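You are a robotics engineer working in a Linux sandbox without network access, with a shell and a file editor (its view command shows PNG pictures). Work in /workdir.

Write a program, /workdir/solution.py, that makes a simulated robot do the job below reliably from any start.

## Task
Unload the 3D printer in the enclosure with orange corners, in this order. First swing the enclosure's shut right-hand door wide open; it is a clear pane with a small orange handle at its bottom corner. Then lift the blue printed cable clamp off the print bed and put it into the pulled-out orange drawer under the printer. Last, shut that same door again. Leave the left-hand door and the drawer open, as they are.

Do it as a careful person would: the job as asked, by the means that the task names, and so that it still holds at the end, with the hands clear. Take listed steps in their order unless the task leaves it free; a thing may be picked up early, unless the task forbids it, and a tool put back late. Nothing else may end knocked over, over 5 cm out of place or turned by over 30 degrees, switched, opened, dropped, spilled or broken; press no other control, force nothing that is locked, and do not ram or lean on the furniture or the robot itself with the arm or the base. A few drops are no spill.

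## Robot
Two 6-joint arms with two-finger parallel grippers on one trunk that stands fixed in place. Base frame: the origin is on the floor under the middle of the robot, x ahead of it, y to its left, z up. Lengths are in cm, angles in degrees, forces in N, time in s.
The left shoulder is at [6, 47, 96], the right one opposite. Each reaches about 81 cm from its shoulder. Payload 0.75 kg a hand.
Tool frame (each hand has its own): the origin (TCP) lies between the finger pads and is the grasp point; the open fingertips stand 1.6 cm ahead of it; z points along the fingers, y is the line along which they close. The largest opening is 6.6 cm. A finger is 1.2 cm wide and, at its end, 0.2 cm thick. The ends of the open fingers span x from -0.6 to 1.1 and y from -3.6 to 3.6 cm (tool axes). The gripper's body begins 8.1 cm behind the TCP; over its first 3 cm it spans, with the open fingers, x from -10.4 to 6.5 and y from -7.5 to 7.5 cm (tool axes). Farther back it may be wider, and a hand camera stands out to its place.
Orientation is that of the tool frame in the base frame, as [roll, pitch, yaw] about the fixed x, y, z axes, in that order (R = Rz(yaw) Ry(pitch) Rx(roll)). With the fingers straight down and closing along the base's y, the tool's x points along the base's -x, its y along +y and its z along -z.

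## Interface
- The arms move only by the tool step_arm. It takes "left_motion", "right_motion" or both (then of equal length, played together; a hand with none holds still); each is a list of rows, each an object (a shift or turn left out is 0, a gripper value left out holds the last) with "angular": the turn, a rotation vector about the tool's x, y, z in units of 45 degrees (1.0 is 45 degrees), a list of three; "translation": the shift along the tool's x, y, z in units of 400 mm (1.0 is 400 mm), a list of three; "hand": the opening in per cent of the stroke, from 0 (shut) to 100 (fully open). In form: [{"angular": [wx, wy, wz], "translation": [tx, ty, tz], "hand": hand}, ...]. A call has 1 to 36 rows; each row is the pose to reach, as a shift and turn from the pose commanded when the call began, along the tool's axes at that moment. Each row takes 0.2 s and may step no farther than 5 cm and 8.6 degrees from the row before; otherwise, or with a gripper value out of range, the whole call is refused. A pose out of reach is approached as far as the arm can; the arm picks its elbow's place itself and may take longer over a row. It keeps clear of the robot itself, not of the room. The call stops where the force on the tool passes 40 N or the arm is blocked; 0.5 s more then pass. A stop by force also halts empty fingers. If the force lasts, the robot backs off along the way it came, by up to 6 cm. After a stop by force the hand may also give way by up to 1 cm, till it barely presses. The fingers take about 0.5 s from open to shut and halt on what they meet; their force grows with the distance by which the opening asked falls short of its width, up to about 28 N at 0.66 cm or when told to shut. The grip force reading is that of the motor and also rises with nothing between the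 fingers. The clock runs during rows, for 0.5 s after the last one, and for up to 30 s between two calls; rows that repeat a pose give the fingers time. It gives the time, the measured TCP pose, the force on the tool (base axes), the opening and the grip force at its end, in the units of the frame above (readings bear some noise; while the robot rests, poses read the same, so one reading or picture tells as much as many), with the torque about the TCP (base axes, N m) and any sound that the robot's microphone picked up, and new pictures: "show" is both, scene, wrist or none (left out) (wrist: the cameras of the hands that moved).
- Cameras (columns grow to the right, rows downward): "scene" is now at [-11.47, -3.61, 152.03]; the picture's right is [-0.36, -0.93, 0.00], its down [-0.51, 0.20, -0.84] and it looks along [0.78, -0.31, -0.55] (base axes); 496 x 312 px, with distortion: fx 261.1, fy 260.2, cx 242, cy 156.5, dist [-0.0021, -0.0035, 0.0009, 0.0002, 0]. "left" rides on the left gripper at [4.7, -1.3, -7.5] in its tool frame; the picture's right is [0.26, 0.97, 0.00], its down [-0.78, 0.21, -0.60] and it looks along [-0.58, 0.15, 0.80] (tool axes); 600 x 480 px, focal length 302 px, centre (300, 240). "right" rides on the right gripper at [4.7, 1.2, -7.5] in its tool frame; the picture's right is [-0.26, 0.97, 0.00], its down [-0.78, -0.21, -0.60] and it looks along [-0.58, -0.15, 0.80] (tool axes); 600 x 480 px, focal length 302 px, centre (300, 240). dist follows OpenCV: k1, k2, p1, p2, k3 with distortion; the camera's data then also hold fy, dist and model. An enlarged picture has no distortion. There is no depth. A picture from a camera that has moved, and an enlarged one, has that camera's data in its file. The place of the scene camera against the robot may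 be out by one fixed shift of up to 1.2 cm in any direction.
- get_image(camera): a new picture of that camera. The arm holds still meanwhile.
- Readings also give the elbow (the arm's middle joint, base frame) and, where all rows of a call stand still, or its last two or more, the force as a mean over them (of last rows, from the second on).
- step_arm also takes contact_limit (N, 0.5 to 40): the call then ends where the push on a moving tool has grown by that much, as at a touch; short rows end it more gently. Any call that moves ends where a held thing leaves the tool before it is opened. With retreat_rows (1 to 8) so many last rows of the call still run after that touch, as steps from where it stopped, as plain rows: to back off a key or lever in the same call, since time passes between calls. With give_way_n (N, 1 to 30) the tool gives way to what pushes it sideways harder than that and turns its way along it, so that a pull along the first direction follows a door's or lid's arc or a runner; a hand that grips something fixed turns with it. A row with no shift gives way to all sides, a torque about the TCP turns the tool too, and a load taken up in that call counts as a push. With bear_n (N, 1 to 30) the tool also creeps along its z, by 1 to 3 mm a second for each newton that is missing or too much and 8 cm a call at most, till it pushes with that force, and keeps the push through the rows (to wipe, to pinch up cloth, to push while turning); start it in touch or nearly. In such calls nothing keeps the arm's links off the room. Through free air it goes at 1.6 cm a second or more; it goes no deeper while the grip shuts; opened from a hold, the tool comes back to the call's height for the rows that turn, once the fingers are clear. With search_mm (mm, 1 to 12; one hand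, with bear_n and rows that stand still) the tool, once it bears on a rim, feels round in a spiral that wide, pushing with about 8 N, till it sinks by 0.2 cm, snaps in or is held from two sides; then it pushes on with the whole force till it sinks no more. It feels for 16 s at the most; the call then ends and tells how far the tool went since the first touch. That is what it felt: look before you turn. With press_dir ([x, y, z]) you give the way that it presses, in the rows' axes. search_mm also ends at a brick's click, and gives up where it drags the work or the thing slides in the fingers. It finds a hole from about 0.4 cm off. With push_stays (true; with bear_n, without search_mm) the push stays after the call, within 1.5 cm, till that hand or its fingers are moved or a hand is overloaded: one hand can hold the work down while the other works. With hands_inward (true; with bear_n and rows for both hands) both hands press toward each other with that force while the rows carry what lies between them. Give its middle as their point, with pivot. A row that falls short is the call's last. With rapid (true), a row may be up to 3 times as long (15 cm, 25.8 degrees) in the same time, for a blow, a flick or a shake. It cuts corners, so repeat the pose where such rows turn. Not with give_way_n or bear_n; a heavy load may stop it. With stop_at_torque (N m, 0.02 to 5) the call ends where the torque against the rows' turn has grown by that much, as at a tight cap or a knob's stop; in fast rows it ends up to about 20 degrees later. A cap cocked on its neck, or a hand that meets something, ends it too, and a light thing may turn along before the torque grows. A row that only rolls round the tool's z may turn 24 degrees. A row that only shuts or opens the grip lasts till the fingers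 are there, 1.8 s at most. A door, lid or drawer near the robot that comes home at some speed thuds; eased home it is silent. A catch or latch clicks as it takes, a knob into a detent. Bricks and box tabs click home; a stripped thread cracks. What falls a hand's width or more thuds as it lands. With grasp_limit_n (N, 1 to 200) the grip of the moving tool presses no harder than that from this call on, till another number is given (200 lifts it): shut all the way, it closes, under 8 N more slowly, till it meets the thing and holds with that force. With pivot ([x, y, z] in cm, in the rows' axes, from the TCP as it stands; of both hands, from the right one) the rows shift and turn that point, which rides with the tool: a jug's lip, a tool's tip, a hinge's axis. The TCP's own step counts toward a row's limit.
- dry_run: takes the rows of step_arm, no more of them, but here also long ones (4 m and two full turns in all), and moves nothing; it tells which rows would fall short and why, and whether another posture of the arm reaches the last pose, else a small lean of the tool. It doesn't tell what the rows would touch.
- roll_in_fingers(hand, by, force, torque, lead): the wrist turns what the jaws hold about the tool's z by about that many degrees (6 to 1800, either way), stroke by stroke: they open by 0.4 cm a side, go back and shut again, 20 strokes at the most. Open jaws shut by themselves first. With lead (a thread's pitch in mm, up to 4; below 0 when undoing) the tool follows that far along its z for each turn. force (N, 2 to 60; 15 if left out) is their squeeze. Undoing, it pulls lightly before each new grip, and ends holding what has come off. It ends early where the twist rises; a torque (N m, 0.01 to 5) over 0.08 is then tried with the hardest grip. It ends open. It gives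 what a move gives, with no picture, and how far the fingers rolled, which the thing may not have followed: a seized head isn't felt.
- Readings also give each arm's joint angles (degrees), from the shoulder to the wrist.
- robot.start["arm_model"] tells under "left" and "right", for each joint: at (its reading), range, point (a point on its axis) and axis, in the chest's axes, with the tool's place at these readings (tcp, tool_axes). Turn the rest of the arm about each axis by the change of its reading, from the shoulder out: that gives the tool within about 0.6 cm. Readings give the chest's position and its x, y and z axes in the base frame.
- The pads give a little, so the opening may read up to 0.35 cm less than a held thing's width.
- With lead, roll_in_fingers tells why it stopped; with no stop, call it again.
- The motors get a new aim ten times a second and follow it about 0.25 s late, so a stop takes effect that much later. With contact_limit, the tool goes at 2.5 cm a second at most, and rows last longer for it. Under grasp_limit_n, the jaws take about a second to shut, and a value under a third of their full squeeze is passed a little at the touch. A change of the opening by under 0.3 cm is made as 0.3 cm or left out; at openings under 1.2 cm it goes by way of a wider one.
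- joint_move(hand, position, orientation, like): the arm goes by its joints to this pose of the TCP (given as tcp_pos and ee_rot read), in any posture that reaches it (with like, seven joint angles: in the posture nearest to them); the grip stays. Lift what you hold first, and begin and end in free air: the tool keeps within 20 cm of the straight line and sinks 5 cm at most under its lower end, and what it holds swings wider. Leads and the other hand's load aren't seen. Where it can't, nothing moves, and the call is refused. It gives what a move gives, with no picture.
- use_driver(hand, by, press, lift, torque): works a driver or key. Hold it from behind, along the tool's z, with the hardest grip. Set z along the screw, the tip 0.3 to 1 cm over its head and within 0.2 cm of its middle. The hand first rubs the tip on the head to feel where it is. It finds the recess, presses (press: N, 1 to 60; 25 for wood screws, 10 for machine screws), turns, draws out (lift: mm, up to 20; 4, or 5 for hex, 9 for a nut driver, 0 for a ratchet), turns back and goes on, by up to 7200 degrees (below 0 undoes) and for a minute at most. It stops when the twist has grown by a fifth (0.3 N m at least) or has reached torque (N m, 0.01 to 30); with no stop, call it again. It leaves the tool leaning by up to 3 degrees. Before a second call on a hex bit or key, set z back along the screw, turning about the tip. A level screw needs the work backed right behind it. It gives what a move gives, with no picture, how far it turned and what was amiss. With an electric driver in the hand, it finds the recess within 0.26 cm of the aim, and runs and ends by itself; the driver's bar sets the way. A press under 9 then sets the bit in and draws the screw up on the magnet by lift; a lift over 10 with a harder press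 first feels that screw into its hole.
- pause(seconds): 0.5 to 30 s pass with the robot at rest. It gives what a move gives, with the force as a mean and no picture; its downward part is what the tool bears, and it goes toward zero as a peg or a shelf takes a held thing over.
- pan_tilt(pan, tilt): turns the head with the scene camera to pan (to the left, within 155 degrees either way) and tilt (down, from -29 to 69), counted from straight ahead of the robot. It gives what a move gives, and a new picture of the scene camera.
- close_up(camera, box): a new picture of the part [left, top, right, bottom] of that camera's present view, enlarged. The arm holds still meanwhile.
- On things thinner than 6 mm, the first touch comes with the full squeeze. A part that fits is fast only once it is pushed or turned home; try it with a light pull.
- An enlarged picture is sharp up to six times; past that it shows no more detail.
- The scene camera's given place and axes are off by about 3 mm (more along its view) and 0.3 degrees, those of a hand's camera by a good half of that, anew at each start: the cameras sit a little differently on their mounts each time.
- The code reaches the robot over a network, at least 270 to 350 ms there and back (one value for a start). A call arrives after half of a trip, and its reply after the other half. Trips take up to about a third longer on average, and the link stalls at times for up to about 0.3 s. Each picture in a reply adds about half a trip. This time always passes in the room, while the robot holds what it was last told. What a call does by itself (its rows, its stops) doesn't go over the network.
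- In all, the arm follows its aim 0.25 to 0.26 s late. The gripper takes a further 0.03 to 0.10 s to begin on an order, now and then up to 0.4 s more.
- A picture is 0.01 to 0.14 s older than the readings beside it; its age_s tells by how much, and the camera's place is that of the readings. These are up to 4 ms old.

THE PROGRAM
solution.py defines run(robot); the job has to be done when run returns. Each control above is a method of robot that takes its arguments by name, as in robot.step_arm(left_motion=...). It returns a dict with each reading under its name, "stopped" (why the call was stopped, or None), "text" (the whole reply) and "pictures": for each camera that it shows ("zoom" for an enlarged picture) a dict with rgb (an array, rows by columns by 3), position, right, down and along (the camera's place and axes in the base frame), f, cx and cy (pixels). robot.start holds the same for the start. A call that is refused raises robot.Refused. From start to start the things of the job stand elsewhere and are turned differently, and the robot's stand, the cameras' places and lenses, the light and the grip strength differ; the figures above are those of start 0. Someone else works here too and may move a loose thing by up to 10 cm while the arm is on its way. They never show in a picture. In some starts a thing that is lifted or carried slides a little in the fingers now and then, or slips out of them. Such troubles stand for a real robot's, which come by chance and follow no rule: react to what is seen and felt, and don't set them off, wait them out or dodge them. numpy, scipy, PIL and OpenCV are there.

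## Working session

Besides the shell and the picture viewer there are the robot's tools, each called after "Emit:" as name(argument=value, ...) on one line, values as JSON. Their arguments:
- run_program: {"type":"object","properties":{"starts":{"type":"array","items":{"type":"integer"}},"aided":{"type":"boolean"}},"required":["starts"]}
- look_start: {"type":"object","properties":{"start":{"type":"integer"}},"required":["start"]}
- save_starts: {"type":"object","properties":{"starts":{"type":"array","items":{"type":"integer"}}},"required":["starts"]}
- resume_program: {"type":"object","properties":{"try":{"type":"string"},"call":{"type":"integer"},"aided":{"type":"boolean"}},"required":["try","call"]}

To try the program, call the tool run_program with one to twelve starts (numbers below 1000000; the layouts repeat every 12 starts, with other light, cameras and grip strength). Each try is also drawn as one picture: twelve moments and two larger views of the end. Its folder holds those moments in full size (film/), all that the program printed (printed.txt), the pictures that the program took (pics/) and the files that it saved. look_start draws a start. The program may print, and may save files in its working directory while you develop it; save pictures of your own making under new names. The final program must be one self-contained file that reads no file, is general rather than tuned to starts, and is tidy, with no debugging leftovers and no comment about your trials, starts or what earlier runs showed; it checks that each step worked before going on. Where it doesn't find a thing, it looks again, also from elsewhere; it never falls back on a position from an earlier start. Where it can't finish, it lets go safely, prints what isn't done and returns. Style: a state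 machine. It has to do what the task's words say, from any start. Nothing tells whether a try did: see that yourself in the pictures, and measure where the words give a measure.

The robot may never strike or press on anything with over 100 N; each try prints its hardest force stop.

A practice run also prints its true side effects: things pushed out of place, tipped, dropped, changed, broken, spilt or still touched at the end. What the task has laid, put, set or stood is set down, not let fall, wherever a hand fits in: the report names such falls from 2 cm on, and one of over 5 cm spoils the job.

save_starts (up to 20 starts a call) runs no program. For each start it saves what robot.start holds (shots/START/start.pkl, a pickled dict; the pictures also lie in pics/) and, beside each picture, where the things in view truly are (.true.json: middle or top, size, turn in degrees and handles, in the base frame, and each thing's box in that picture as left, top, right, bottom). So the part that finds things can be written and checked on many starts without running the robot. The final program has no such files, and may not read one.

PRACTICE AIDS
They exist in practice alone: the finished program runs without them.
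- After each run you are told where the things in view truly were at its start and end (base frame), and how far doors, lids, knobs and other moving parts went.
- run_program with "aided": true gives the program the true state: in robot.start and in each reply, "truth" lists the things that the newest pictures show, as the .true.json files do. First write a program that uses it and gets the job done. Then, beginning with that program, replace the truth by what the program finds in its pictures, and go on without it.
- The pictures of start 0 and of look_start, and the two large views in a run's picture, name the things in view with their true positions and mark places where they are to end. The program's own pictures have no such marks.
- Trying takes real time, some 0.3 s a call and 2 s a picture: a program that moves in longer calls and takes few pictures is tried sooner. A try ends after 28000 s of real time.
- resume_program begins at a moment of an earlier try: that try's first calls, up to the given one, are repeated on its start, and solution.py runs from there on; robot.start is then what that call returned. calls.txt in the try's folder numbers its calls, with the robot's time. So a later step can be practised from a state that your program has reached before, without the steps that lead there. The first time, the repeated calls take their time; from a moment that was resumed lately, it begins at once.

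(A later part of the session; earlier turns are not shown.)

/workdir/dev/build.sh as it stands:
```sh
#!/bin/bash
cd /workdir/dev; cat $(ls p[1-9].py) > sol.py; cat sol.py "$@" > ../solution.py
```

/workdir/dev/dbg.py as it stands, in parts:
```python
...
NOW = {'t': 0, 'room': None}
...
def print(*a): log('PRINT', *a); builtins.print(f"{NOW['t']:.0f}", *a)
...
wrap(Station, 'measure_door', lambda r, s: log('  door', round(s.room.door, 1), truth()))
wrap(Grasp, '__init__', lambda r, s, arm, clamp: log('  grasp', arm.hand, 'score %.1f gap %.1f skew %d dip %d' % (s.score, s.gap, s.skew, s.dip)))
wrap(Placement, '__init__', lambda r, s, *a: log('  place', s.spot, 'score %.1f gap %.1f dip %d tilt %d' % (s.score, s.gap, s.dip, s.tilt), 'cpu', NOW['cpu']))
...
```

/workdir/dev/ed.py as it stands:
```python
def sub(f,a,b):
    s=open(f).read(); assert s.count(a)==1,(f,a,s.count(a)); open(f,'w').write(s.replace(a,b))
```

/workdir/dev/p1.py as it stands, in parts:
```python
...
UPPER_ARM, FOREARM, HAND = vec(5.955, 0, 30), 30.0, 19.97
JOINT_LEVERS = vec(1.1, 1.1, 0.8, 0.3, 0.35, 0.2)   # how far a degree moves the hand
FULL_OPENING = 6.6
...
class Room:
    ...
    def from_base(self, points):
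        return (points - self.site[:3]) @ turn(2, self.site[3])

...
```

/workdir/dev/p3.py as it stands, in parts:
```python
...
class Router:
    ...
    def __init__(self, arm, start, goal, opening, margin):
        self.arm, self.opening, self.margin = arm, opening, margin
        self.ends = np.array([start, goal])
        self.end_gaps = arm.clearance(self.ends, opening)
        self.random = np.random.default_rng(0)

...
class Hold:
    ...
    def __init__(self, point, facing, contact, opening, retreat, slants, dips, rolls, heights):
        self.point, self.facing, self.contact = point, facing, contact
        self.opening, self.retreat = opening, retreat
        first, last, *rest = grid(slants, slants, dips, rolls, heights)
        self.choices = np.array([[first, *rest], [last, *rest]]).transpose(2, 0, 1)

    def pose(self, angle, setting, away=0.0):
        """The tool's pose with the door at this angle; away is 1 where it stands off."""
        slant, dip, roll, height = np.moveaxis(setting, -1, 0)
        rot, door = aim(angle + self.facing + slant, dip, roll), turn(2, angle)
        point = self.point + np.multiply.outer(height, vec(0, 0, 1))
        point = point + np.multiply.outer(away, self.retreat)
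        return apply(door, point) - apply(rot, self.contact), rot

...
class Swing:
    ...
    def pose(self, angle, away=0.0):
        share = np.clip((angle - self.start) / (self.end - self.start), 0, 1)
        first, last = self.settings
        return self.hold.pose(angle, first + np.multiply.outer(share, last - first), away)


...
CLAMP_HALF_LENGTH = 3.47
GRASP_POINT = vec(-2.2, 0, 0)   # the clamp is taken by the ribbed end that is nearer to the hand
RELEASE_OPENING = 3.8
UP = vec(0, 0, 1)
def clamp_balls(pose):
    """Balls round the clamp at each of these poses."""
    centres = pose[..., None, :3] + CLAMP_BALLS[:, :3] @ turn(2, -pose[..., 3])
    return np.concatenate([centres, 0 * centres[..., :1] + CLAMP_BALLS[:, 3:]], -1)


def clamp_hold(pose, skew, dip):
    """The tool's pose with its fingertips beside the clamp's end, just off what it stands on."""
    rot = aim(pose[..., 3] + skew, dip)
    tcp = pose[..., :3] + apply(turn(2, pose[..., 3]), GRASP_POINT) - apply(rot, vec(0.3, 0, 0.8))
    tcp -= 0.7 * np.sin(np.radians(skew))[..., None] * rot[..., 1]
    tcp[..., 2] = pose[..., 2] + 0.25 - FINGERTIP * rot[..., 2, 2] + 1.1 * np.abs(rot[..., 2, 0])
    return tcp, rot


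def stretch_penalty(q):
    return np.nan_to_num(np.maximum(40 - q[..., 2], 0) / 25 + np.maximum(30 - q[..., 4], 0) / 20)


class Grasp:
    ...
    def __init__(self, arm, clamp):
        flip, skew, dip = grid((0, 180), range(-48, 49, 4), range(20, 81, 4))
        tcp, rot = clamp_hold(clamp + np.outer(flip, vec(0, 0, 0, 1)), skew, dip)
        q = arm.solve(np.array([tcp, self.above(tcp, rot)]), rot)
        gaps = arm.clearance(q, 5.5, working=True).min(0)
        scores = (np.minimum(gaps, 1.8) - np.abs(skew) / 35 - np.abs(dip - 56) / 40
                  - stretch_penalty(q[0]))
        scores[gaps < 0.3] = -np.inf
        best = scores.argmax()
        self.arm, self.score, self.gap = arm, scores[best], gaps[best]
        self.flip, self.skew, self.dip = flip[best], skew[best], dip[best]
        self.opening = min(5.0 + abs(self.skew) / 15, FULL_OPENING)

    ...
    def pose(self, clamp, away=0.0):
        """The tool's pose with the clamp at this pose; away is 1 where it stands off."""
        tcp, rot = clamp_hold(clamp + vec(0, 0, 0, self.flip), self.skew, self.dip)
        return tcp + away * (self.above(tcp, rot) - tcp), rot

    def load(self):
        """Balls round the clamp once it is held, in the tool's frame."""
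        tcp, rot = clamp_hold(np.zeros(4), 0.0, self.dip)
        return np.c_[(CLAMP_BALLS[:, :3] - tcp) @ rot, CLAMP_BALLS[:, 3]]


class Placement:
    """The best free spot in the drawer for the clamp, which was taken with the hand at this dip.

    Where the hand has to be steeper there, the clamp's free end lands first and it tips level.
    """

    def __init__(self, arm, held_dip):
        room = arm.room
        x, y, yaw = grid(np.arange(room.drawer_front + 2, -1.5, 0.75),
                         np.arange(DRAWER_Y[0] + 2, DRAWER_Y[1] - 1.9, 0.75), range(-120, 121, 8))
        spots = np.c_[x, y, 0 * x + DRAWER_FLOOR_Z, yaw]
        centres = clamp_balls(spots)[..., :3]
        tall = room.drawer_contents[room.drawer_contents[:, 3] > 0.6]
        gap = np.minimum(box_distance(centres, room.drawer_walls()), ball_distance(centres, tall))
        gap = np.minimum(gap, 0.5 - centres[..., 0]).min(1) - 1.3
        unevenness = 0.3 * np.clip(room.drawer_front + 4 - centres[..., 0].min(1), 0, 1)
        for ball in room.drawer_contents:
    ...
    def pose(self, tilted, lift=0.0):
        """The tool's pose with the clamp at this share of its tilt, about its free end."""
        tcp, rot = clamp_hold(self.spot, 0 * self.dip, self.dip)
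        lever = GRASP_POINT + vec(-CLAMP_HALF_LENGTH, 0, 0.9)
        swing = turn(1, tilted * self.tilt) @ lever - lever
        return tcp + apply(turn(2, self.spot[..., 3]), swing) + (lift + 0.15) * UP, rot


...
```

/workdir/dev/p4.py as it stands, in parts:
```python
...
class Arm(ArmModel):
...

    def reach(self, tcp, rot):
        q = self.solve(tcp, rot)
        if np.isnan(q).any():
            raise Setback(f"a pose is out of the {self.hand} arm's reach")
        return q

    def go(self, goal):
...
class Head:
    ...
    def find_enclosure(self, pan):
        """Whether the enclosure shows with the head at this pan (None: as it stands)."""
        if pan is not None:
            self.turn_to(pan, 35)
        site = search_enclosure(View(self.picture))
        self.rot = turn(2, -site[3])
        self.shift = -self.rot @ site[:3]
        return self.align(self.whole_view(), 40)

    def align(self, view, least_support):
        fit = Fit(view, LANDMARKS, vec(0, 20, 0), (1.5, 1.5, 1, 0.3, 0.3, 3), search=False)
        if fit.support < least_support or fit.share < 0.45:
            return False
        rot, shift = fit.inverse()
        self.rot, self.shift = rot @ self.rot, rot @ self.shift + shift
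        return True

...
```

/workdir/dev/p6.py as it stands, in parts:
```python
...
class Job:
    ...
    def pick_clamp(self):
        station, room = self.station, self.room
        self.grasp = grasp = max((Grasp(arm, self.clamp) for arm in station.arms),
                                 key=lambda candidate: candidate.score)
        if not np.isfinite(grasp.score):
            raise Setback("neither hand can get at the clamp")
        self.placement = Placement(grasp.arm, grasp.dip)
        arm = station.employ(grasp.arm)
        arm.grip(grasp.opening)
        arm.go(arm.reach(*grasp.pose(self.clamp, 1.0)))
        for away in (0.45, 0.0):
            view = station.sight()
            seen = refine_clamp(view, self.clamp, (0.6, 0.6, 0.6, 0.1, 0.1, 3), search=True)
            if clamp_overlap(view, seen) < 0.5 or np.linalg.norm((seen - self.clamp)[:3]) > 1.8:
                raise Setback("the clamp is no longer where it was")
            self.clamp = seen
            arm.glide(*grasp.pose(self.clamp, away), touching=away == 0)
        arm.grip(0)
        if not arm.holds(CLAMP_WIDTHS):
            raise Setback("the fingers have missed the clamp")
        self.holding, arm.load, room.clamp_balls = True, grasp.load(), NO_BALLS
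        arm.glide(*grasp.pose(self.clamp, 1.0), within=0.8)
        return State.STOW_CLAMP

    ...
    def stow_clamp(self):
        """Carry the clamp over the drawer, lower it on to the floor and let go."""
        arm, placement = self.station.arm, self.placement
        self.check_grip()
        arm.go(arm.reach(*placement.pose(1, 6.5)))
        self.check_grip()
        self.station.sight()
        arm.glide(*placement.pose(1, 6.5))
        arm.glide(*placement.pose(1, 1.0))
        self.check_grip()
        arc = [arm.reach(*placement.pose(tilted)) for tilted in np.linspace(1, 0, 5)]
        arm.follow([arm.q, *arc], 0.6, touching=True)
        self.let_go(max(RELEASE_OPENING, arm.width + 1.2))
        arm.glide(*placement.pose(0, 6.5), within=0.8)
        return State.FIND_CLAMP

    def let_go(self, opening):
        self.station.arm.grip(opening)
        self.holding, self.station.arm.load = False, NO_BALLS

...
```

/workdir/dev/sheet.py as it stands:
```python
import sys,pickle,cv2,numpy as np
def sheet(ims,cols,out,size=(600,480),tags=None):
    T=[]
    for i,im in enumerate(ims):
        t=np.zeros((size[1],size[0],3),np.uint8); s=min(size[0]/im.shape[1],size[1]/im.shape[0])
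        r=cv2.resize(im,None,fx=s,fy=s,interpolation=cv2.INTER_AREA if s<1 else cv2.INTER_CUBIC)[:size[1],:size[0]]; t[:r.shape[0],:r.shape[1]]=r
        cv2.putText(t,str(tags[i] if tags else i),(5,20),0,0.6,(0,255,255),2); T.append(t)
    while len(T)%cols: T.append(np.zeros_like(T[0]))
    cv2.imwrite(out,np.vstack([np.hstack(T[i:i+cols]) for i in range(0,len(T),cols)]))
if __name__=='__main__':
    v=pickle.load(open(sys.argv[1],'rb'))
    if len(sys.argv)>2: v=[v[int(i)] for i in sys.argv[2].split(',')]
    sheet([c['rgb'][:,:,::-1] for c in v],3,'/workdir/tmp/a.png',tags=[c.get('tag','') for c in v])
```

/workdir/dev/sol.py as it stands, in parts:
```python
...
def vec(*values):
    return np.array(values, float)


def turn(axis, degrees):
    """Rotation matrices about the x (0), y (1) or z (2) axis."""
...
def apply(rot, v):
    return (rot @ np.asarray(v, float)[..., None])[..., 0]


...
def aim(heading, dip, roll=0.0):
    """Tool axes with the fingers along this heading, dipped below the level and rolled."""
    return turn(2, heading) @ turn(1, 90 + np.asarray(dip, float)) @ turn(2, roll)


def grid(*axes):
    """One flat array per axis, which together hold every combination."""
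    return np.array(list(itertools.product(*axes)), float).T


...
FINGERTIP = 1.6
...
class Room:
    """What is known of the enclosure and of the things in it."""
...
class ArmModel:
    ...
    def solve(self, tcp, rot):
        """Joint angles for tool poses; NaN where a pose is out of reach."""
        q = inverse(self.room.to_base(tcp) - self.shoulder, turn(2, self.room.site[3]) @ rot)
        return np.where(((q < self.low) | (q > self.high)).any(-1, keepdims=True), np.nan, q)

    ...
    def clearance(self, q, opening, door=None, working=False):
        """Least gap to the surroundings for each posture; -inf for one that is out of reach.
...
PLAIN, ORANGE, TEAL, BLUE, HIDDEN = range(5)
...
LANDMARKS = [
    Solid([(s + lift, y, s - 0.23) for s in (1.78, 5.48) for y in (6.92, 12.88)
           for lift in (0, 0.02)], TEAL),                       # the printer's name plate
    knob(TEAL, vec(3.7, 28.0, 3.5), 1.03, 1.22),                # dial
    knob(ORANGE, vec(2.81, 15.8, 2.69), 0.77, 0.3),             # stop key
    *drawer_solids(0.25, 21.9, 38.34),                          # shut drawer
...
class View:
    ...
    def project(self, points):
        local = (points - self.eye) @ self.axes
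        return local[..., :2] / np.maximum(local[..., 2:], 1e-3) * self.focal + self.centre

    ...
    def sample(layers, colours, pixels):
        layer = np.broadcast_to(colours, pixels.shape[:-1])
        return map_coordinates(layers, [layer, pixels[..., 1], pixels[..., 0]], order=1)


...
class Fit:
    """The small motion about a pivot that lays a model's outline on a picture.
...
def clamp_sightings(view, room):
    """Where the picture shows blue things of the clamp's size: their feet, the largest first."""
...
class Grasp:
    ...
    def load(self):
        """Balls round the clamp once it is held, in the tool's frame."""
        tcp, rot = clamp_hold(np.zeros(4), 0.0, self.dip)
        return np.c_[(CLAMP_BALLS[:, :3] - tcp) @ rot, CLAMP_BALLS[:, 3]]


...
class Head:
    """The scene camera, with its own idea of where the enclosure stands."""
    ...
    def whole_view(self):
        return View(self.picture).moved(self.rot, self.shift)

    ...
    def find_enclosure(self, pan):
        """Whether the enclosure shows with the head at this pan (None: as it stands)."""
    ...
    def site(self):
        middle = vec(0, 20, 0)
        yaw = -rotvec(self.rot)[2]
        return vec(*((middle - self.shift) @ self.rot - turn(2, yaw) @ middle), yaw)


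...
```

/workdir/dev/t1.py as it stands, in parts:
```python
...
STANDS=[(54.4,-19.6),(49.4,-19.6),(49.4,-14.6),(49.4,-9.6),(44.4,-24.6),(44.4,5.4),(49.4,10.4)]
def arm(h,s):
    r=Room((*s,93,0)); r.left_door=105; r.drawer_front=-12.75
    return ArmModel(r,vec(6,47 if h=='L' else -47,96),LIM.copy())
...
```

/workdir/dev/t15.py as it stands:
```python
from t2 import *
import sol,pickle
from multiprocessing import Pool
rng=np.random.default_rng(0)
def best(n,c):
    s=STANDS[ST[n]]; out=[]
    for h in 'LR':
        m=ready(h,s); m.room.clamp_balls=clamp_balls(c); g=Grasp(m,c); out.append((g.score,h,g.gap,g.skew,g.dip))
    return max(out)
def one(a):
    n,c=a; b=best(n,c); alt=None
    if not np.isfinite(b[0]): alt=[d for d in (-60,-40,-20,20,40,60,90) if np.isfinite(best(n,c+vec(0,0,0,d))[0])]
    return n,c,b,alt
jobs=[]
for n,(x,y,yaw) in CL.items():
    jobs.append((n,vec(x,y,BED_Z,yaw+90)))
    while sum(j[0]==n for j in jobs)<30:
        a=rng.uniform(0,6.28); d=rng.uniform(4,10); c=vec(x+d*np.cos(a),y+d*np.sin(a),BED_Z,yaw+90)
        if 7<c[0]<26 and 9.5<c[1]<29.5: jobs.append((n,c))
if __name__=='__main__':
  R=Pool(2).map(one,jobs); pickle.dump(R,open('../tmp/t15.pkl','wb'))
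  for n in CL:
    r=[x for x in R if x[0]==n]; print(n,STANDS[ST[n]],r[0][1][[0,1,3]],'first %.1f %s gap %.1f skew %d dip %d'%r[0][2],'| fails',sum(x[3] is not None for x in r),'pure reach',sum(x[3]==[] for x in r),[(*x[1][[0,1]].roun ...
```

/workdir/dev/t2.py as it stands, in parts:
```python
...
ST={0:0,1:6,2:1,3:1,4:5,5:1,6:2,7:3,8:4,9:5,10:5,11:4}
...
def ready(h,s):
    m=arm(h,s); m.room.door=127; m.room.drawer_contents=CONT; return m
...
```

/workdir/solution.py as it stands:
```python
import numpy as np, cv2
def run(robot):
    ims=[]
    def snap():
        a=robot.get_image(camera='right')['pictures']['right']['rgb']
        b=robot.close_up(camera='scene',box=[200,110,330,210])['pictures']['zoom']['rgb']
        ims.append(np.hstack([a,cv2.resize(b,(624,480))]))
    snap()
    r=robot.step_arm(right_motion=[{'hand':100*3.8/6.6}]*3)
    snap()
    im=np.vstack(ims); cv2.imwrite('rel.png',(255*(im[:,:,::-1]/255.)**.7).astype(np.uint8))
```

View /workdir/runs/020_start20/rel.png

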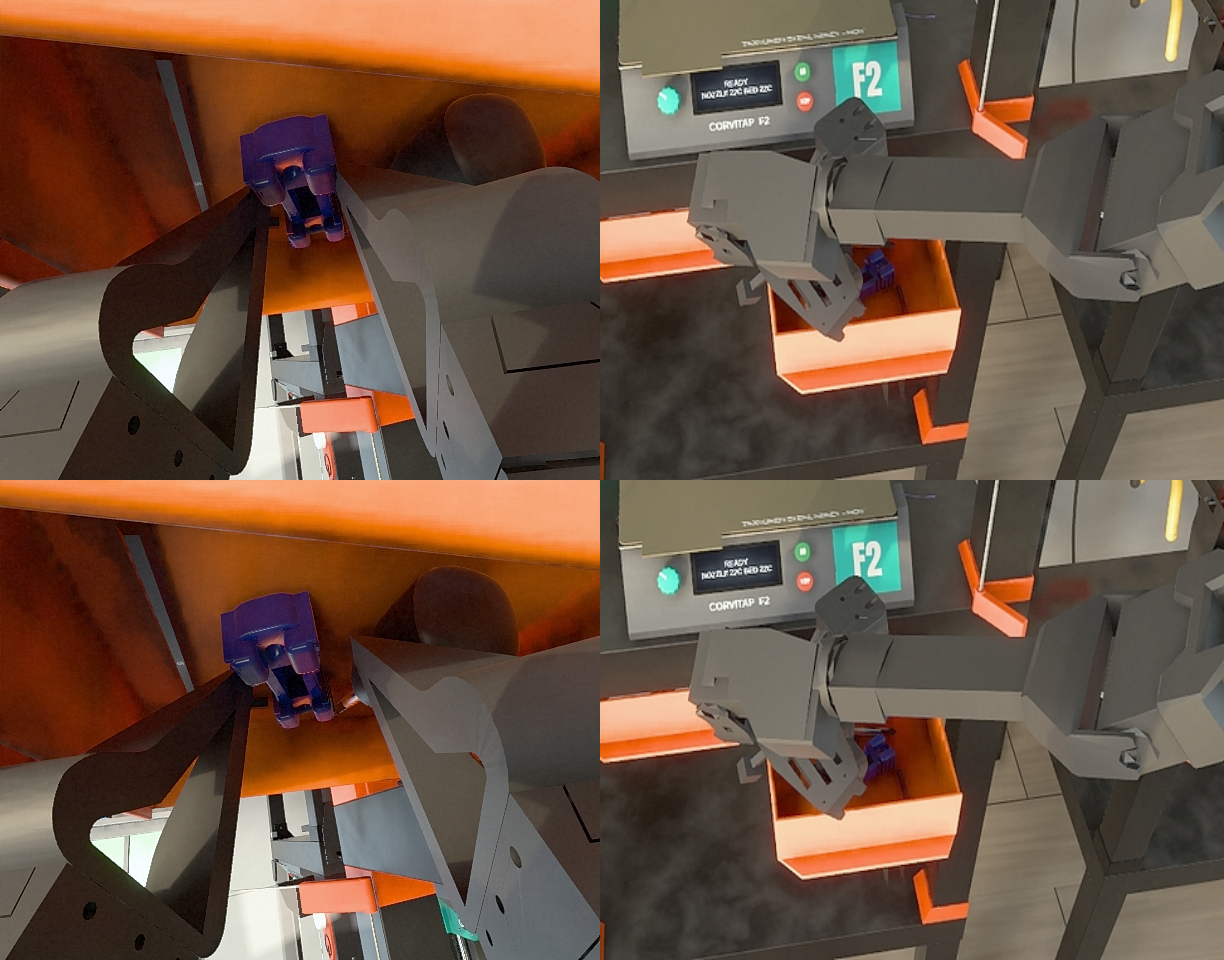

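```bash
cd /workdir/dev; ./build.sh dbg.py
```

```text
(no output)
```

Emit:
save_starts(starts=[100,101,102,103,104,105,106,107,108,109,110,111,112,113,114,115,116,117,118,119])

```text
shots/100: start.pkl, pics/000_scene.true.json, pics/000_right.true.json, pics/000_left.true.json
shots/101: start.pkl, pics/000_scene.true.json, pics/000_right.true.json, pics/000_left.true.json
shots/102: start.pkl, pics/000_scene.true.json, pics/000_right.true.json, pics/000_left.true.json
shots/103: start.pkl, pics/000_scene.true.json, pics/000_right.true.json, pics/000_left.true.json
shots/104: start.pkl, pics/000_scene.true.json, pics/000_right.true.json, pics/000_left.true.json
shots/105: start.pkl, pics/000_scene.true.json, pics/000_right.true.json, pics/000_left.true.json
shots/106: start.pkl, pics/000_scene.true.json, pics/000_right.true.json, pics/000_left.true.json
shots/107: start.pkl, pics/000_scene.true.json, pics/000_right.true.json, pics/000_left.true.json
shots/108: start.pkl, pics/000_scene.true.json, pics/000_right.true.json, pics/000_left.true.json
shots/109: start.pkl, pics/000_scene.true.json, pics/000_right.true.json, pics/000_left.true.json
shots/110: start.pkl, pics/000_scene.true.json, pics/000_right.true.json, pics/000_left.true.json
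shots/111: start.pkl, pics/000_scene.true.json, pics/000_right.true.json, pics/000_left.true.json
shots/112: start.pkl, pics/000_scene.true.json, pics/000_right.true.json, pics/000_left.true.json
shots/113: start.pkl, pics/000_scene.true.json, pics/000_right.true.json, pics/000_left.true.json
shots/114: start.pkl, pics/000_scene.true.json, pics/000_right.true.json, pics/000_left.true.json
shots/115: start.pkl, pics/000_scene.true.json, pics/000_right.true.json, pics/000_left.true.json
shots/116: start.pkl, pics/000_scene.true.json, pics/000_right.true.json, pics/000_left.true.json
shots/117: start.pkl, pics/000_scene.true.json, pics/000_right.true.json, pics/000_left.true.json
shots/118: start.pkl, pics/000_scene.true.json, pics/000_right.true.json, pics/000_left.true.json
shots/119: start.pkl, pics/000_scene.true.json, pics/000_right.true.json, pics/000_left.true.json
```

Emit:
save_starts(starts=[120,121,122,123,124,125,126,127,128,129,130,131,132,133,134,135,136,137,138,139])

```text
shots/120: start.pkl, pics/000_scene.true.json, pics/000_right.true.json, pics/000_left.true.json
shots/121: start.pkl, pics/000_scene.true.json, pics/000_right.true.json, pics/000_left.true.json
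shots/122: start.pkl, pics/000_scene.true.json, pics/000_right.true.json, pics/000_left.true.json
shots/123: start.pkl, pics/000_scene.true.json, pics/000_right.true.json, pics/000_left.true.json
shots/124: start.pkl, pics/000_scene.true.json, pics/000_right.true.json, pics/000_left.true.json
shots/125: start.pkl, pics/000_scene.true.json, pics/000_right.true.json, pics/000_left.true.json
shots/126: start.pkl, pics/000_scene.true.json, pics/000_right.true.json, pics/000_left.true.json
shots/127: start.pkl, pics/000_scene.true.json, pics/000_right.true.json, pics/000_left.true.json
shots/128: start.pkl, pics/000_scene.true.json, pics/000_right.true.json, pics/000_left.true.json
shots/129: start.pkl, pics/000_scene.true.json, pics/000_right.true.json, pics/000_left.true.json
shots/130: start.pkl, pics/000_scene.true.json, pics/000_right.true.json, pics/000_left.true.json
shots/131: start.pkl, pics/000_scene.true.json, pics/000_right.true.json, pics/000_left.true.json
shots/132: start.pkl, pics/000_scene.true.json, pics/000_right.true.json, pics/000_left.true.json
shots/133: start.pkl, pics/000_scene.true.json, pics/000_right.true.json, pics/000_left.true.json
shots/134: start.pkl, pics/000_scene.true.json, pics/000_right.true.json, pics/000_left.true.json
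shots/135: start.pkl, pics/000_scene.true.json, pics/000_right.true.json, pics/000_left.true.json
shots/136: start.pkl, pics/000_scene.true.json, pics/000_right.true.json, pics/000_left.true.json
shots/137: start.pkl, pics/000_scene.true.json, pics/000_right.true.json, pics/000_left.true.json
shots/138: start.pkl, pics/000_scene.true.json, pics/000_right.true.json, pics/000_left.true.json
shots/139: start.pkl, pics/000_scene.true.json, pics/000_right.true.json, pics/000_left.true.json
```

```bash
cd /workdir/dev; cat > c3.py <<'E'
import pickle,cv2,numpy as np,glob,json
from sol import *
from multiprocessing import Pool
np.set_printoptions(precision=2,suppress=True)
PIV={0:(54.4,-19.6),1:(49.4,10.4),2:(49.4,-19.6),3:(49.4,-19.6),5:(49.4,-19.6),4:(44.4,5.4),9:(44.4,5.4),10:(44.4,5.4),6:(49.4,-14.6),7:(49.4,-9.6),8:(44.4,-24.6),11:(44.4,-24.6)}
class R: pass
def one(n):
    r=R(); r.start=pickle.load(open(f'../shots/{n}/start.pkl','rb')); h=Head(r); ok=h.find_enclosure(None)
    V=h.whole_view(); f=Fit(V,LANDMARKS,vec(0,20,0),(1.5,1.5,1,.3,.3,3),search=False)
    im=cv2.GaussianBlur(V.rgb.astype(np.float32),(0,0),.8); br=im.max(2)+20; T=V.tint/br
    def at(p,c):
        px=V.project(np.array(p,float)); return round(float(np.median(V.sample(T,c,px))),2)
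    o=at([(0.2,y,-7.5) for y in range(24,37)],ORANGE); t=at([(s,y,s-.23) for s in (2.2,5) for y in (7.4,12.4,10)],TEAL)
    room=Room(h.site()); s=clamp_sightings(V,room)
    return f"{n} {ok} err {(h.site()[:2]-PIV[n%12]).round(1)} sup {f.support} {f.share:.2f} mean {im.mean((0,1)).round()} orange {o} teal {t} blue max {T[BLUE].max():.2f} n {len(s)} {[x.round().tolist() for x in s]}"
if __name__=='__main__':
    for l in Pool(2).map(one,range(100,140)): print(l)
E
python c3.py
```

```text
100 True err [1.2 1.2] sup 63 0.73 mean [66. 62. 57.] orange 0.45 teal 0.45 blue max 0.72 n 1 [[17.0, 28.0, 6.0]]
101 True err [-0.6  0.1] sup 67 0.71 mean [87. 82. 75.] orange 0.45 teal 0.4 blue max 0.71 n 1 [[6.0, 26.0, 6.0]]
102 True err [0.6 0.3] sup 61 0.73 mean [81. 75. 66.] orange 0.5 teal 0.37 blue max 0.67 n 1 [[10.0, 18.0, 6.0]]
103 True err [-0.2 -0.4] sup 45 0.56 mean [86. 76. 64.] orange 0.48 teal 0.38 blue max 0.66 n 0 []
104 True err [ 0.8 -0.7] sup 65 0.75 mean [71. 66. 59.] orange 0.48 teal 0.46 blue max 0.69 n 1 [[14.0, 25.0, 6.0]]
105 True err [0.4 0.9] sup 64 0.74 mean [76. 67. 62.] orange 0.44 teal 0.4 blue max 0.71 n 1 [[14.0, 16.0, 6.0]]
106 True err [ 0.  -0.2] sup 61 0.74 mean [72. 66. 57.] orange 0.45 teal 0.35 blue max 0.70 n 1 [[11.0, 19.0, 6.0]]
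107 True err [0.6 0.6] sup 71 0.77 mean [84. 71. 62.] orange 0.4 teal 0.48 blue max 0.70 n 1 [[14.0, 22.0, 6.0]]
108 True err [1.5 0.7] sup 65 0.76 mean [80. 70. 60.] orange 0.44 teal 0.43 blue max 0.68 n 1 [[8.0, 24.0, 6.0]]
109 True err [0.  0.3] sup 56 0.71 mean [80. 69. 57.] orange 0.48 teal 0.29 blue max 0.68 n 1 [[14.0, 13.0, 6.0]]
110 True err [ 1.  -0.9] sup 73 0.78 mean [75. 71. 63.] orange 0.48 teal 0.48 blue max 0.68 n 1 [[8.0, 28.0, 6.0]]
111 True err [ 0.8 -1.6] sup 70 0.77 mean [75. 67. 59.] orange 0.49 teal 0.48 blue max 0.68 n 1 [[9.0, 15.0, 6.0]]
112 True err [-0.5 -0. ] sup 59 0.74 mean [65. 61. 54.] orange 0.47 teal 0.39 blue max 0.64 n 1 [[18.0, 27.0, 6.0]]
113 True err [0.9 0.5] sup 68 0.76 mean [67. 59. 50.] orange 0.45 teal 0.43 blue max 0.68 n 1 [[6.0, 26.0, 6.0]]
114 True err [0.2 1.1] sup 51 0.59 mean [93. 82. 76.] orange 0.5 teal 0.38 blue max 0.67 n 1 [[10.0, 18.0, 6.0]]
115 True err [ 0.7 -0.5] sup 58 0.74 mean [73. 64. 57.] orange 0.5 teal 0.37 blue max 0.67 n 0 []
116 True err [-0.  -0.1] sup 62 0.74 mean [75. 64. 54.] orange 0.47 teal 0.37 blue max 0.68 n 1 [[14.0, 24.0, 6.0]]
117 True err [ 0.3 -0.3] sup 60 0.74 mean [74. 68. 63.] orange 0.48 teal 0.36 blue max 0.66 n 1 [[14.0, 16.0, 6.0]]
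118 True err [1.6 0.5] sup 69 0.75 mean [81. 67. 55.] orange 0.4 teal 0.43 blue max 0.53 n 1 [[11.0, 19.0, 6.0]]
119 True err [ 0.6 -0.7] sup 62 0.74 mean [75. 61. 50.] orange 0.52 teal 0.38 blue max 0.70 n 1 [[14.0, 22.0, 6.0]]
120 True err [0.9 0.6] sup 66 0.77 mean [77. 71. 63.] orange 0.49 teal 0.44 blue max 0.67 n 1 [[8.0, 24.0, 6.0]]
121 True err [ 0.2 -0.6] sup 59 0.73 mean [70. 64. 55.] orange 0.28 teal 0.37 blue max 0.72 n 1 [[14.0, 13.0, 6.0]]
122 True err [0.2 0.1] sup 51 0.59 mean [75. 68. 62.] orange 0.49 teal 0.45 blue max 0.68 n 0 []
123 True err [ 1.6 -0.8] sup 66 0.76 mean [90. 84. 75.] orange 0.41 teal 0.42 blue max 0.67 n 1 [[9.0, 15.0, 6.0]]
124 True err [ 0.7 -0.9] sup 63 0.72 mean [63. 56. 48.] orange 0.29 teal 0.41 blue max 0.70 n 1 [[17.0, 28.0, 6.0]]
125 True err [1.4 0.7] sup 65 0.76 mean [84. 76. 68.] orange 0.49 teal 0.41 blue max 0.71 n 1 [[6.0, 26.0, 6.0]]
126 True err [0.3 0.8] sup 61 0.76 mean [75. 66. 55.] orange 0.52 teal 0.38 blue max 0.65 n 1 [[10.0, 18.0, 6.0]]
127 True err [1.6 0.7] sup 68 0.76 mean [69. 61. 54.] orange 0.48 teal 0.47 blue max 0.70 n 0 []
128 True err [ 0.  -0.5] sup 64 0.74 mean [74. 62. 55.] orange 0.51 teal 0.41 blue max 0.67 n 1 [[14.0, 25.0, 6.0]]
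129 True err [-0.7  0.6] sup 61 0.74 mean [80. 66. 54.] orange 0.33 teal 0.34 blue max 0.70 n 1 [[13.0, 16.0, 6.0]]
130 True err [1.4 0.8] sup 62 0.75 mean [74. 66. 57.] orange 0.41 teal 0.37 blue max 0.67 n 1 [[11.0, 19.0, 6.0]]
131 True err [-0.4 -1. ] sup 68 0.76 mean [86. 75. 68.] orange 0.46 teal 0.41 blue max 0.71 n 1 [[12.0, 22.0, 6.0]]
132 True err [-0.8  0.1] sup 62 0.72 mean [64. 54. 45.] orange 0.51 teal 0.4 blue max 0.66 n 0 []
133 True err [-0.1 -0.3] sup 45 0.56 mean [91. 77. 65.] orange 0.33 teal 0.35 blue max 0.68 n 1 [[13.0, 13.0, 6.0]]
134 True err [0.3 1.3] sup 66 0.75 mean [100.  94.  86.] orange 0.36 teal 0.44 blue max 0.67 n 1 [[8.0, 28.0, 6.0]]
135 True err [1.  0.2] sup 64 0.76 mean [81. 75. 68.] orange 0.49 teal 0.37 blue max 0.68 n 1 [[9.0, 15.0, 6.0]]
136 True err [1.5 0.3] sup 60 0.74 mean [72. 65. 59.] orange 0.48 teal 0.34 blue max 0.66 n 1 [[17.0, 28.0, 6.0]]
137 True err [1.  1.1] sup 67 0.76 mean [91. 83. 72.] orange 0.49 teal 0.38 blue max 0.63 n 1 [[6.0, 26.0, 6.0]]
138 True err [ 0.2 -0.2] sup 58 0.72 mean [92. 81. 73.] orange 0.39 teal 0.39 blue max 0.68 n 1 [[10.0, 18.0, 6.0]]
139 True err [1.1 0.6] sup 67 0.75 mean [87. 77. 66.] orange 0.47 teal 0.44 blue max 0.66 n 1 [[11.0, 21.0, 6.0]]
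```

```bash
cd /workdir/dev; python - <<'E'
import pickle,cv2,numpy as np
from sheet import sheet
ns=[103,115,122,127,132,133]
sheet([pickle.load(open(f'../shots/{n}/start.pkl','rb'))['pictures']['scene']['rgb'][:,:,::-1].copy() for n in ns],3,'../tmp/a.png',size=(496,312),tags=[str(n) for n in ns])
E
```

```text
(no output)
```

View /workdir/tmp/a.png

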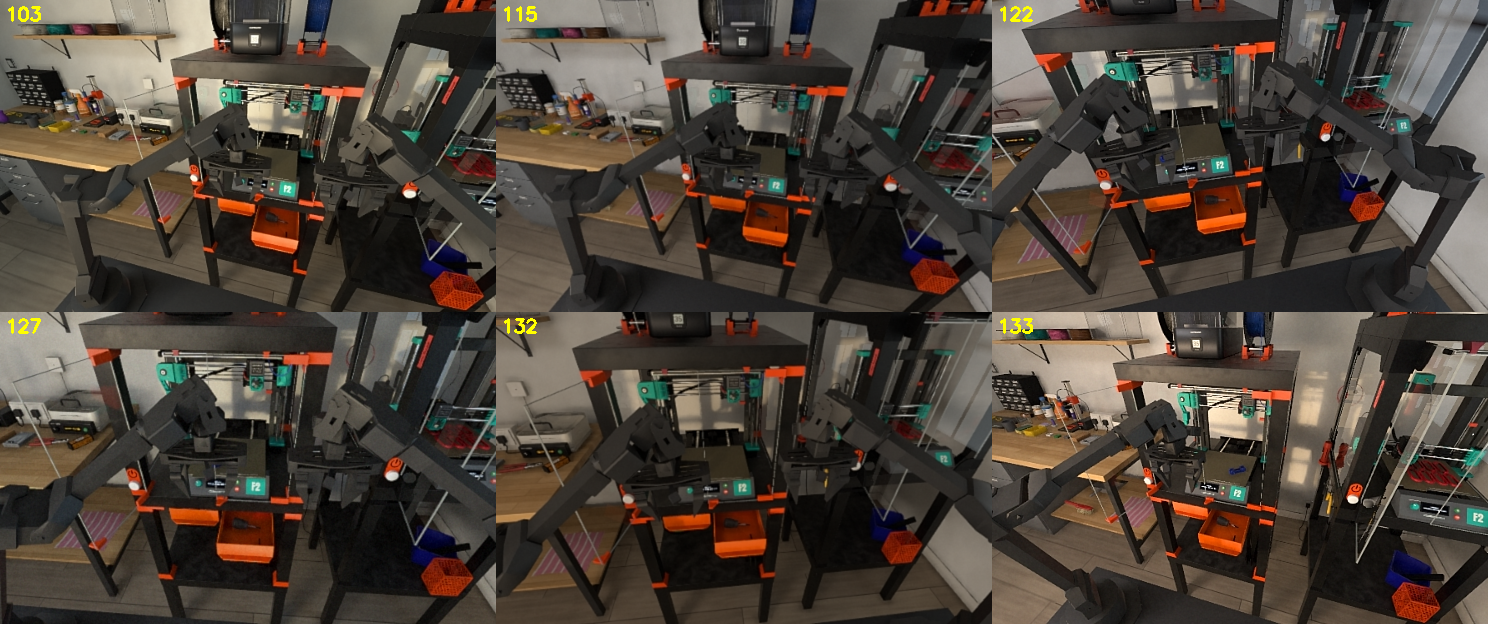

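```bash
cd /workdir/dev; python - <<'E'
from ed import sub
sub('p4.py',"return self.align(self.whole_view(), 40)","return self.align(self.whole_view(), 30)")
sub('p3.py',"RELEASE_OPENING = 3.8","RELEASE_OPENING = 3.6")
sub('p6.py',"self.let_go(max(RELEASE_OPENING, arm.width + 1.2))","self.let_go(arm.width + 1.0)")
E
./build.sh dbg.py; cat > t16.py <<'E'
from t2 import *
import pickle
from multiprocessing import Pool
R=[x for x in pickle.load(open('../tmp/t15.pkl','rb')) if x[3] is not None]
def hold(pose,skew,dip,roll,gp,up):
    rot=aim(pose[...,3]+skew,dip,roll); r0=aim(pose[...,3]+skew,dip)
    tcp=pose[...,:3]+apply(turn(2,pose[...,3]),vec(gp,0,0))-apply(rot,vec(.3,0,.8))
    tcp-=.7*np.sin(np.radians(skew))[...,None]*r0[...,1]
    tcp[...,2]=pose[...,2]+up-FINGERTIP*rot[...,2,2]+1.1*np.abs(rot[...,2,0])+2.2*np.abs(rot[...,2,1])
    return tcp,rot
VAR=dict(fine=(48,(0,),-2.2,.25),end=(48,(0,),-2.9,.25),high=(48,(0,),-2.9,.8),skew=(58,(0,),-2.9,.8),roll=(48,(-24,-12,0,12,24),-2.9,.3),rollskew=(58,(-24,-12,0,12,24),-2.9,.4))
def one(x):
    n,c=x[:2]; out=[]
    for name,(sk,rolls,gp,up) in VAR.items():
        best=-9
        for h in 'LR':
            m=ready(h,STANDS[ST[n]]); m.room.clamp_balls=clamp_balls(c)
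            flip,skew,dip,roll=grid((0,180),np.linspace(-sk,sk,25),range(12,70,2),rolls)
            tcp,rot=hold(c+np.outer(flip,vec(0,0,0,1)),skew,dip,roll,gp,up)
            q=m.solve(np.array([tcp,tcp-2.5*rot[...,2]+2*UP]),rot); ok=~np.isnan(q).any((0,2))
            if ok.any(): best=max(best,m.clearance(q[:,ok],5.5,working=True).min(0).max())
        out.append(best)
    return n,c,out
if __name__=='__main__':
    O=Pool(2).map(one,R); print(list(VAR))
    for n,c,o in O: print(n,c[[0,1,3]].round(),np.round(o,1))
    print((np.array([o for *_,o in O])>.3).sum(0),len(O))
E
python t16.py
```

```text
['fine', 'end', 'high', 'skew', 'roll', 'rollskew']
0 [ 18.  23. -15.] [-2.  -1.7 -1.2 -1.2 -0.7 -0.6]
0 [ 14.  21. -15.] [0.1 0.6 0.9 0.9 1.4 1.5]
0 [ 16.  28. -15.] [-0.6 -0.2 -0.1 -0.2  0.5  0.5]
0 [ 15.  28. -15.] [0.2 0.4 0.5 0.5 1.1 1. ]
0 [ 15.  22. -15.] [-0.6 -0.1  0.2  0.2  0.9  0.8]
0 [ 15.  29. -15.] [0.1 0.3 0.5 0.5 1.  1. ]
0 [ 17.  19. -15.] [-2.5 -1.5 -1.5 -1.5 -0.6 -0.6]
0 [ 18.  25. -15.] [-1.5 -1.  -0.8 -0.8 -0.  -0.2]
0 [ 18.  23. -15.] [-2.1 -1.4 -1.3 -1.5 -0.6 -0.6]
0 [ 15.  18. -15.] [-0.1  0.6  0.9  0.7  1.9  1.9]
0 [ 17.  26. -15.] [-0.6 -0.5 -0.4 -0.1  0.4  0.1]
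0 [ 16.  22. -15.] [-0.6 -0.5 -0.  -0.   0.4  0.5]
2 [ 17.  28. -18.] [-1.3 -1.  -0.7 -0.9 -0.5 -0.3]
2 [ 18.  27. -18.] [-1.6 -1.  -1.  -1.2 -0.8 -0.7]
2 [ 14.  24. -18.] [-0.   0.2  0.5  0.9  1.2  1.6]
2 [ 15.  28. -18.] [-0.4 -0.2  0.1 -0.   0.4  0.5]
2 [ 13.  26. -18.] [0.4 0.7 0.7 0.8 1.4 1.5]
2 [ 17.  29. -18.] [-1.1 -1.  -0.8 -0.8 -0.3 -0.5]
2 [ 13.  27. -18.] [0.3 0.7 0.8 0.8 1.1 1.3]
2 [ 14.  29. -18.] [-0.2  0.2  0.3  0.3  0.5  0.6]
5 [ 14.  22. -37.] [0.2 0.7 0.8 0.9 1.5 1.8]
5 [ 13.  25. -37.] [0.4 0.7 0.8 0.8 0.9 1.1]
5 [ 14.  24. -37.] [-0.2  0.1  0.2  0.2  1.   1. ]
5 [ 15.  21. -37.] [-0.2  0.2  0.3  1.2  1.1  1.6]
5 [ 16.  28. -37.] [-1.2 -1.  -0.9 -0.8 -0.7 -0.2]
6 [20. 17. 24.] [-0.6 -0.4 -0.  -0.   0.7  0.5]
6 [16. 14. 24.] [0.4 1.  1.3 1.3 1.9 2. ]
7 [ 14.  29. 116.] [-0.5 -0.4 -0.2  0.8 -0.1  1.1]
7 [ 19.  24. 116.] [-0.2 -0.3 -0.2  0.8 -0.1  0.9]
7 [ 13.  29. 116.] [0.2 0.3 0.3 1.3 0.4 1.6]
7 [ 14.  27. 116.] [0.3 0.2 0.3 1.3 0.5 1.6]
8 [ 18.  26. 148.] [-0.2 -0.2  0.3  1.5  1.4  2. ]
8 [ 20.  27. 148.] [-1.3 -1.3 -0.8  0.3  0.4  1.5]
8 [ 23.  25. 148.] [-2.1 -2.1 -1.5 -0.4 -0.3  0.8]
8 [ 20.  26. 148.] [-0.6 -0.2 -0.   1.1  1.1  2. ]
8 [ 18.  26. 148.] [0.2 0.2 0.7 1.8 1.8 2.1]
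[ 3  9 15 19 25 27] 36
```

```bash
cd /workdir/dev; python - <<'E'
from ed import sub
sub('p3.py',"""GRASP_POINT = vec(-2.2, 0, 0)   # the clamp is taken by the ribbed end that is nearer to the hand
""","""GRASP_POINTS = np.array([(-2.2, 0, 0.25),   # the ribbed end that is nearer to the hand, low down
                         (-2.9, 0, 0.8)])   # its very tip, for a clamp that is hard to reach
""")
sub('p3.py','''def clamp_hold(pose, skew, dip):
    """The tool's pose with its fingertips beside the clamp's end, just off what it stands on."""
    rot = aim(pose[..., 3] + skew, dip)
    tcp = pose[..., :3] + apply(turn(2, pose[..., 3]), GRASP_POINT) - apply(rot, vec(0.3, 0, 0.8))
    tcp -= 0.7 * np.sin(np.radians(skew))[..., None] * rot[..., 1]
    tcp[..., 2] = pose[..., 2] + 0.25 - FINGERTIP * rot[..., 2, 2] + 1.1 * np.abs(rot[..., 2, 0])
    return tcp, rot
''','''def clamp_hold(pose, point, skew, dip):
    """The tool's pose with its fingertips on either side of this point of the clamp."""
    rot = aim(pose[..., 3] + skew, dip)
    target = pose[..., :3] + apply(turn(2, pose[..., 3]), point)
    tcp = target - apply(rot, vec(0.3, 0, 0.8))
    tcp -= 0.7 * np.sin(np.radians(skew))[..., None] * rot[..., 1]
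    tcp[..., 2] = target[..., 2] - FINGERTIP * rot[..., 2, 2] + 1.1 * np.abs(rot[..., 2, 0])
    return tcp, rot
''')
sub('p3.py','''        flip, skew, dip = grid((0, 180), range(-48, 49, 4), range(20, 81, 4))
        tcp, rot = clamp_hold(clamp + np.outer(flip, vec(0, 0, 0, 1)), skew, dip)
''','''        flip, by_tip, skew, dip = grid((0, 180), (0, 1), range(-56, 57, 4), range(16, 81, 2))
        points = GRASP_POINTS[by_tip.astype(int)]
        tcp, rot = clamp_hold(clamp + np.outer(flip, vec(0, 0, 0, 1)), points, skew, dip)
''')
sub('p3.py','''                  - stretch_penalty(q[0]))
''','''                  - stretch_penalty(q[0]) - by_tip - (np.abs(skew) > 48))
''')
sub('p3.py','''        self.flip, self.skew, self.dip = flip[best], skew[best], dip[best]
''','''        self.flip, self.point, self.skew, self.dip = (a[best] for a in (flip, points, skew, dip))
''')
sub('p3.py',"clamp_hold(clamp + vec(0, 0, 0, self.flip), self.skew, self.dip)","clamp_hold(clamp + vec(0, 0, 0, self.flip), self.point, self.skew, self.dip)")
sub('p3.py',"clamp_hold(np.zeros(4), 0.0, self.dip)","clamp_hold(np.zeros(4), self.point, 0.0, self.dip)")
sub('p3.py','''    """The best free spot in the drawer for the clamp, which was taken with the hand at this dip.
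''','''    """The best free spot in the drawer for the clamp, once it is held by this grasp.
''')
sub('p3.py','''    def __init__(self, arm, held_dip):
        room = arm.room
''','''    def __init__(self, grasp):
        arm, room, held_dip, self.point = grasp.arm, grasp.arm.room, grasp.dip, grasp.point
''')
sub('p3.py','''        tcp, rot = clamp_hold(self.spot, 0 * self.dip, self.dip)
        lever = GRASP_POINT + vec(-CLAMP_HALF_LENGTH, 0, 0.9)
''','''        tcp, rot = clamp_hold(self.spot, self.point, 0 * self.dip, self.dip)
        lever = self.point + vec(-CLAMP_HALF_LENGTH, 0, 0.65)
''')
sub('p6.py',"Placement(grasp.arm, grasp.dip)","Placement(grasp)")
sub('p4.py','''    def reach(self, tcp, rot):
        q = self.solve(tcp, rot)
''','''    def reach(self, tcp, rot):
        """Joint angles for tool poses; one that is a trifle too far off is met as nearly as can be."""
        wrist = tcp - HAND * rot[..., 2] - self.room.from_base(self.shoulder)
        span = np.linalg.norm(wrist, axis=-1, keepdims=True)
        q = self.solve(tcp - wrist / span * np.clip(span - LONGEST_SPAN, 0, 0.8), rot)
''')
sub('p4.py','"""Joint angles for tool poses; one that is a trifle too far off is met as nearly as can be."""','"""Joint angles for tool poses, which may fall a trifle short of those too far off."""')
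sub('p1.py','''JOINT_LEVERS =''','''LONGEST_SPAN = 60.2                                 # from the shoulder to the wrist
JOINT_LEVERS =''')
sub('dbg.py',"'score %.1f gap %.1f skew %d dip %d' % (s.score, s.gap, s.skew, s.dip)","'score %.1f gap %.1f skew %d dip %d' % (s.score, s.gap, s.skew, s.dip), s.point, NOW['cpu']")
E
./build.sh dbg.py; sed -i 's/out.append((g.score,h,g.gap,g.skew,g.dip))/out.append((g.score,h,g.gap,g.skew,g.dip+g.point[2]))/; s/dip %d/dip %.2f/' t15.py; cp ../tmp/t15.pkl ../tmp/t15_old.pkl; time python t15.py
```

```text
0 (54.4, -19.6) [  8.6  23.7 -15. ] first 1.4 L gap 1.8 skew 0 dip 40.25 | fails 8 pure reach 7 [(18, 23, 0), (16, 28, 0), (15, 22, 3), (17, 19, 0), (18, 25, 0), (18, 23, 0), (17, 26, 0), (16, 22, 0)]
1 (49.4, 10.4) [ 13.8  12.7 -50. ] first 1.8 L gap 2.1 skew 0 dip 56.25 | fails 0 pure reach 0 []
2 (49.4, -19.6) [  8.6  28.  -18. ] first 0.4 L gap 1.8 skew 24 dip 30.25 | fails 4 pure reach 4 [(17, 28, 0), (18, 27, 0), (15, 28, 0), (17, 29, 0)]
3 (49.4, -19.6) [ 9.5 15.  47. ] first 1.0 R gap 1.9 skew -24 dip 52.25 | fails 0 pure reach 0 []
4 (44.4, 5.4) [ 17.1  28.  -64. ] first 1.5 L gap 1.9 skew 0 dip 70.25 | fails 0 pure reach 0 []
5 (49.4, -19.6) [  6.5  26.  -37. ] first 0.3 L gap 1.8 skew 28 dip 30.25 | fails 2 pure reach 1 [(14, 24, 5), (16, 28, 0)]
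6 (49.4, -14.6) [10.6 17.8 24. ] first 1.2 R gap 2.2 skew 0 dip 34.25 | fails 1 pure reach 1 [(20, 17, 0)]
7 (49.4, -9.6) [ 10.8  21.3 116. ] first 0.4 L gap 1.8 skew 48 dip 56.25 | fails 0 pure reach 0 []
8 (44.4, -24.6) [ 14.3  24.1 148. ] first -0.0 R gap 2.0 skew 48 dip 40.25 | fails 2 pure reach 0 [(20, 27, 5), (23, 25, 4)]
9 (44.4, 5.4) [14.4 16.3 13. ] first 1.8 L gap 2.1 skew 0 dip 56.25 | fails 0 pure reach 0 []
10 (44.4, 5.4) [ 11.   18.5 154. ] first 1.8 L gap 2.1 skew 0 dip 56.25 | fails 0 pure reach 0 []
11 (44.4, -24.6) [14.3 21.8  0. ] first 1.3 R gap 2.1 skew 4 dip 40.25 | fails 0 pure reach 0 []
real	0m10.642s
user	0m18.959s
sys	0m0.631s
```

```bash
cd /workdir/dev; ./build.sh dbg.py; sed -i 's/- by_tip - (np.abs(skew) > 48))/+ 3 * by_tip + 3 * (np.abs(skew) > 48) * (clamp[3] % 180 < 160))/' ../solution.py; grep -n "3 \* by_tip" ../solution.py
```

```text
866:                  - stretch_penalty(q[0]) + 3 * by_tip + 3 * (np.abs(skew) > 48) * (clamp[3] % 180 < 160))
```

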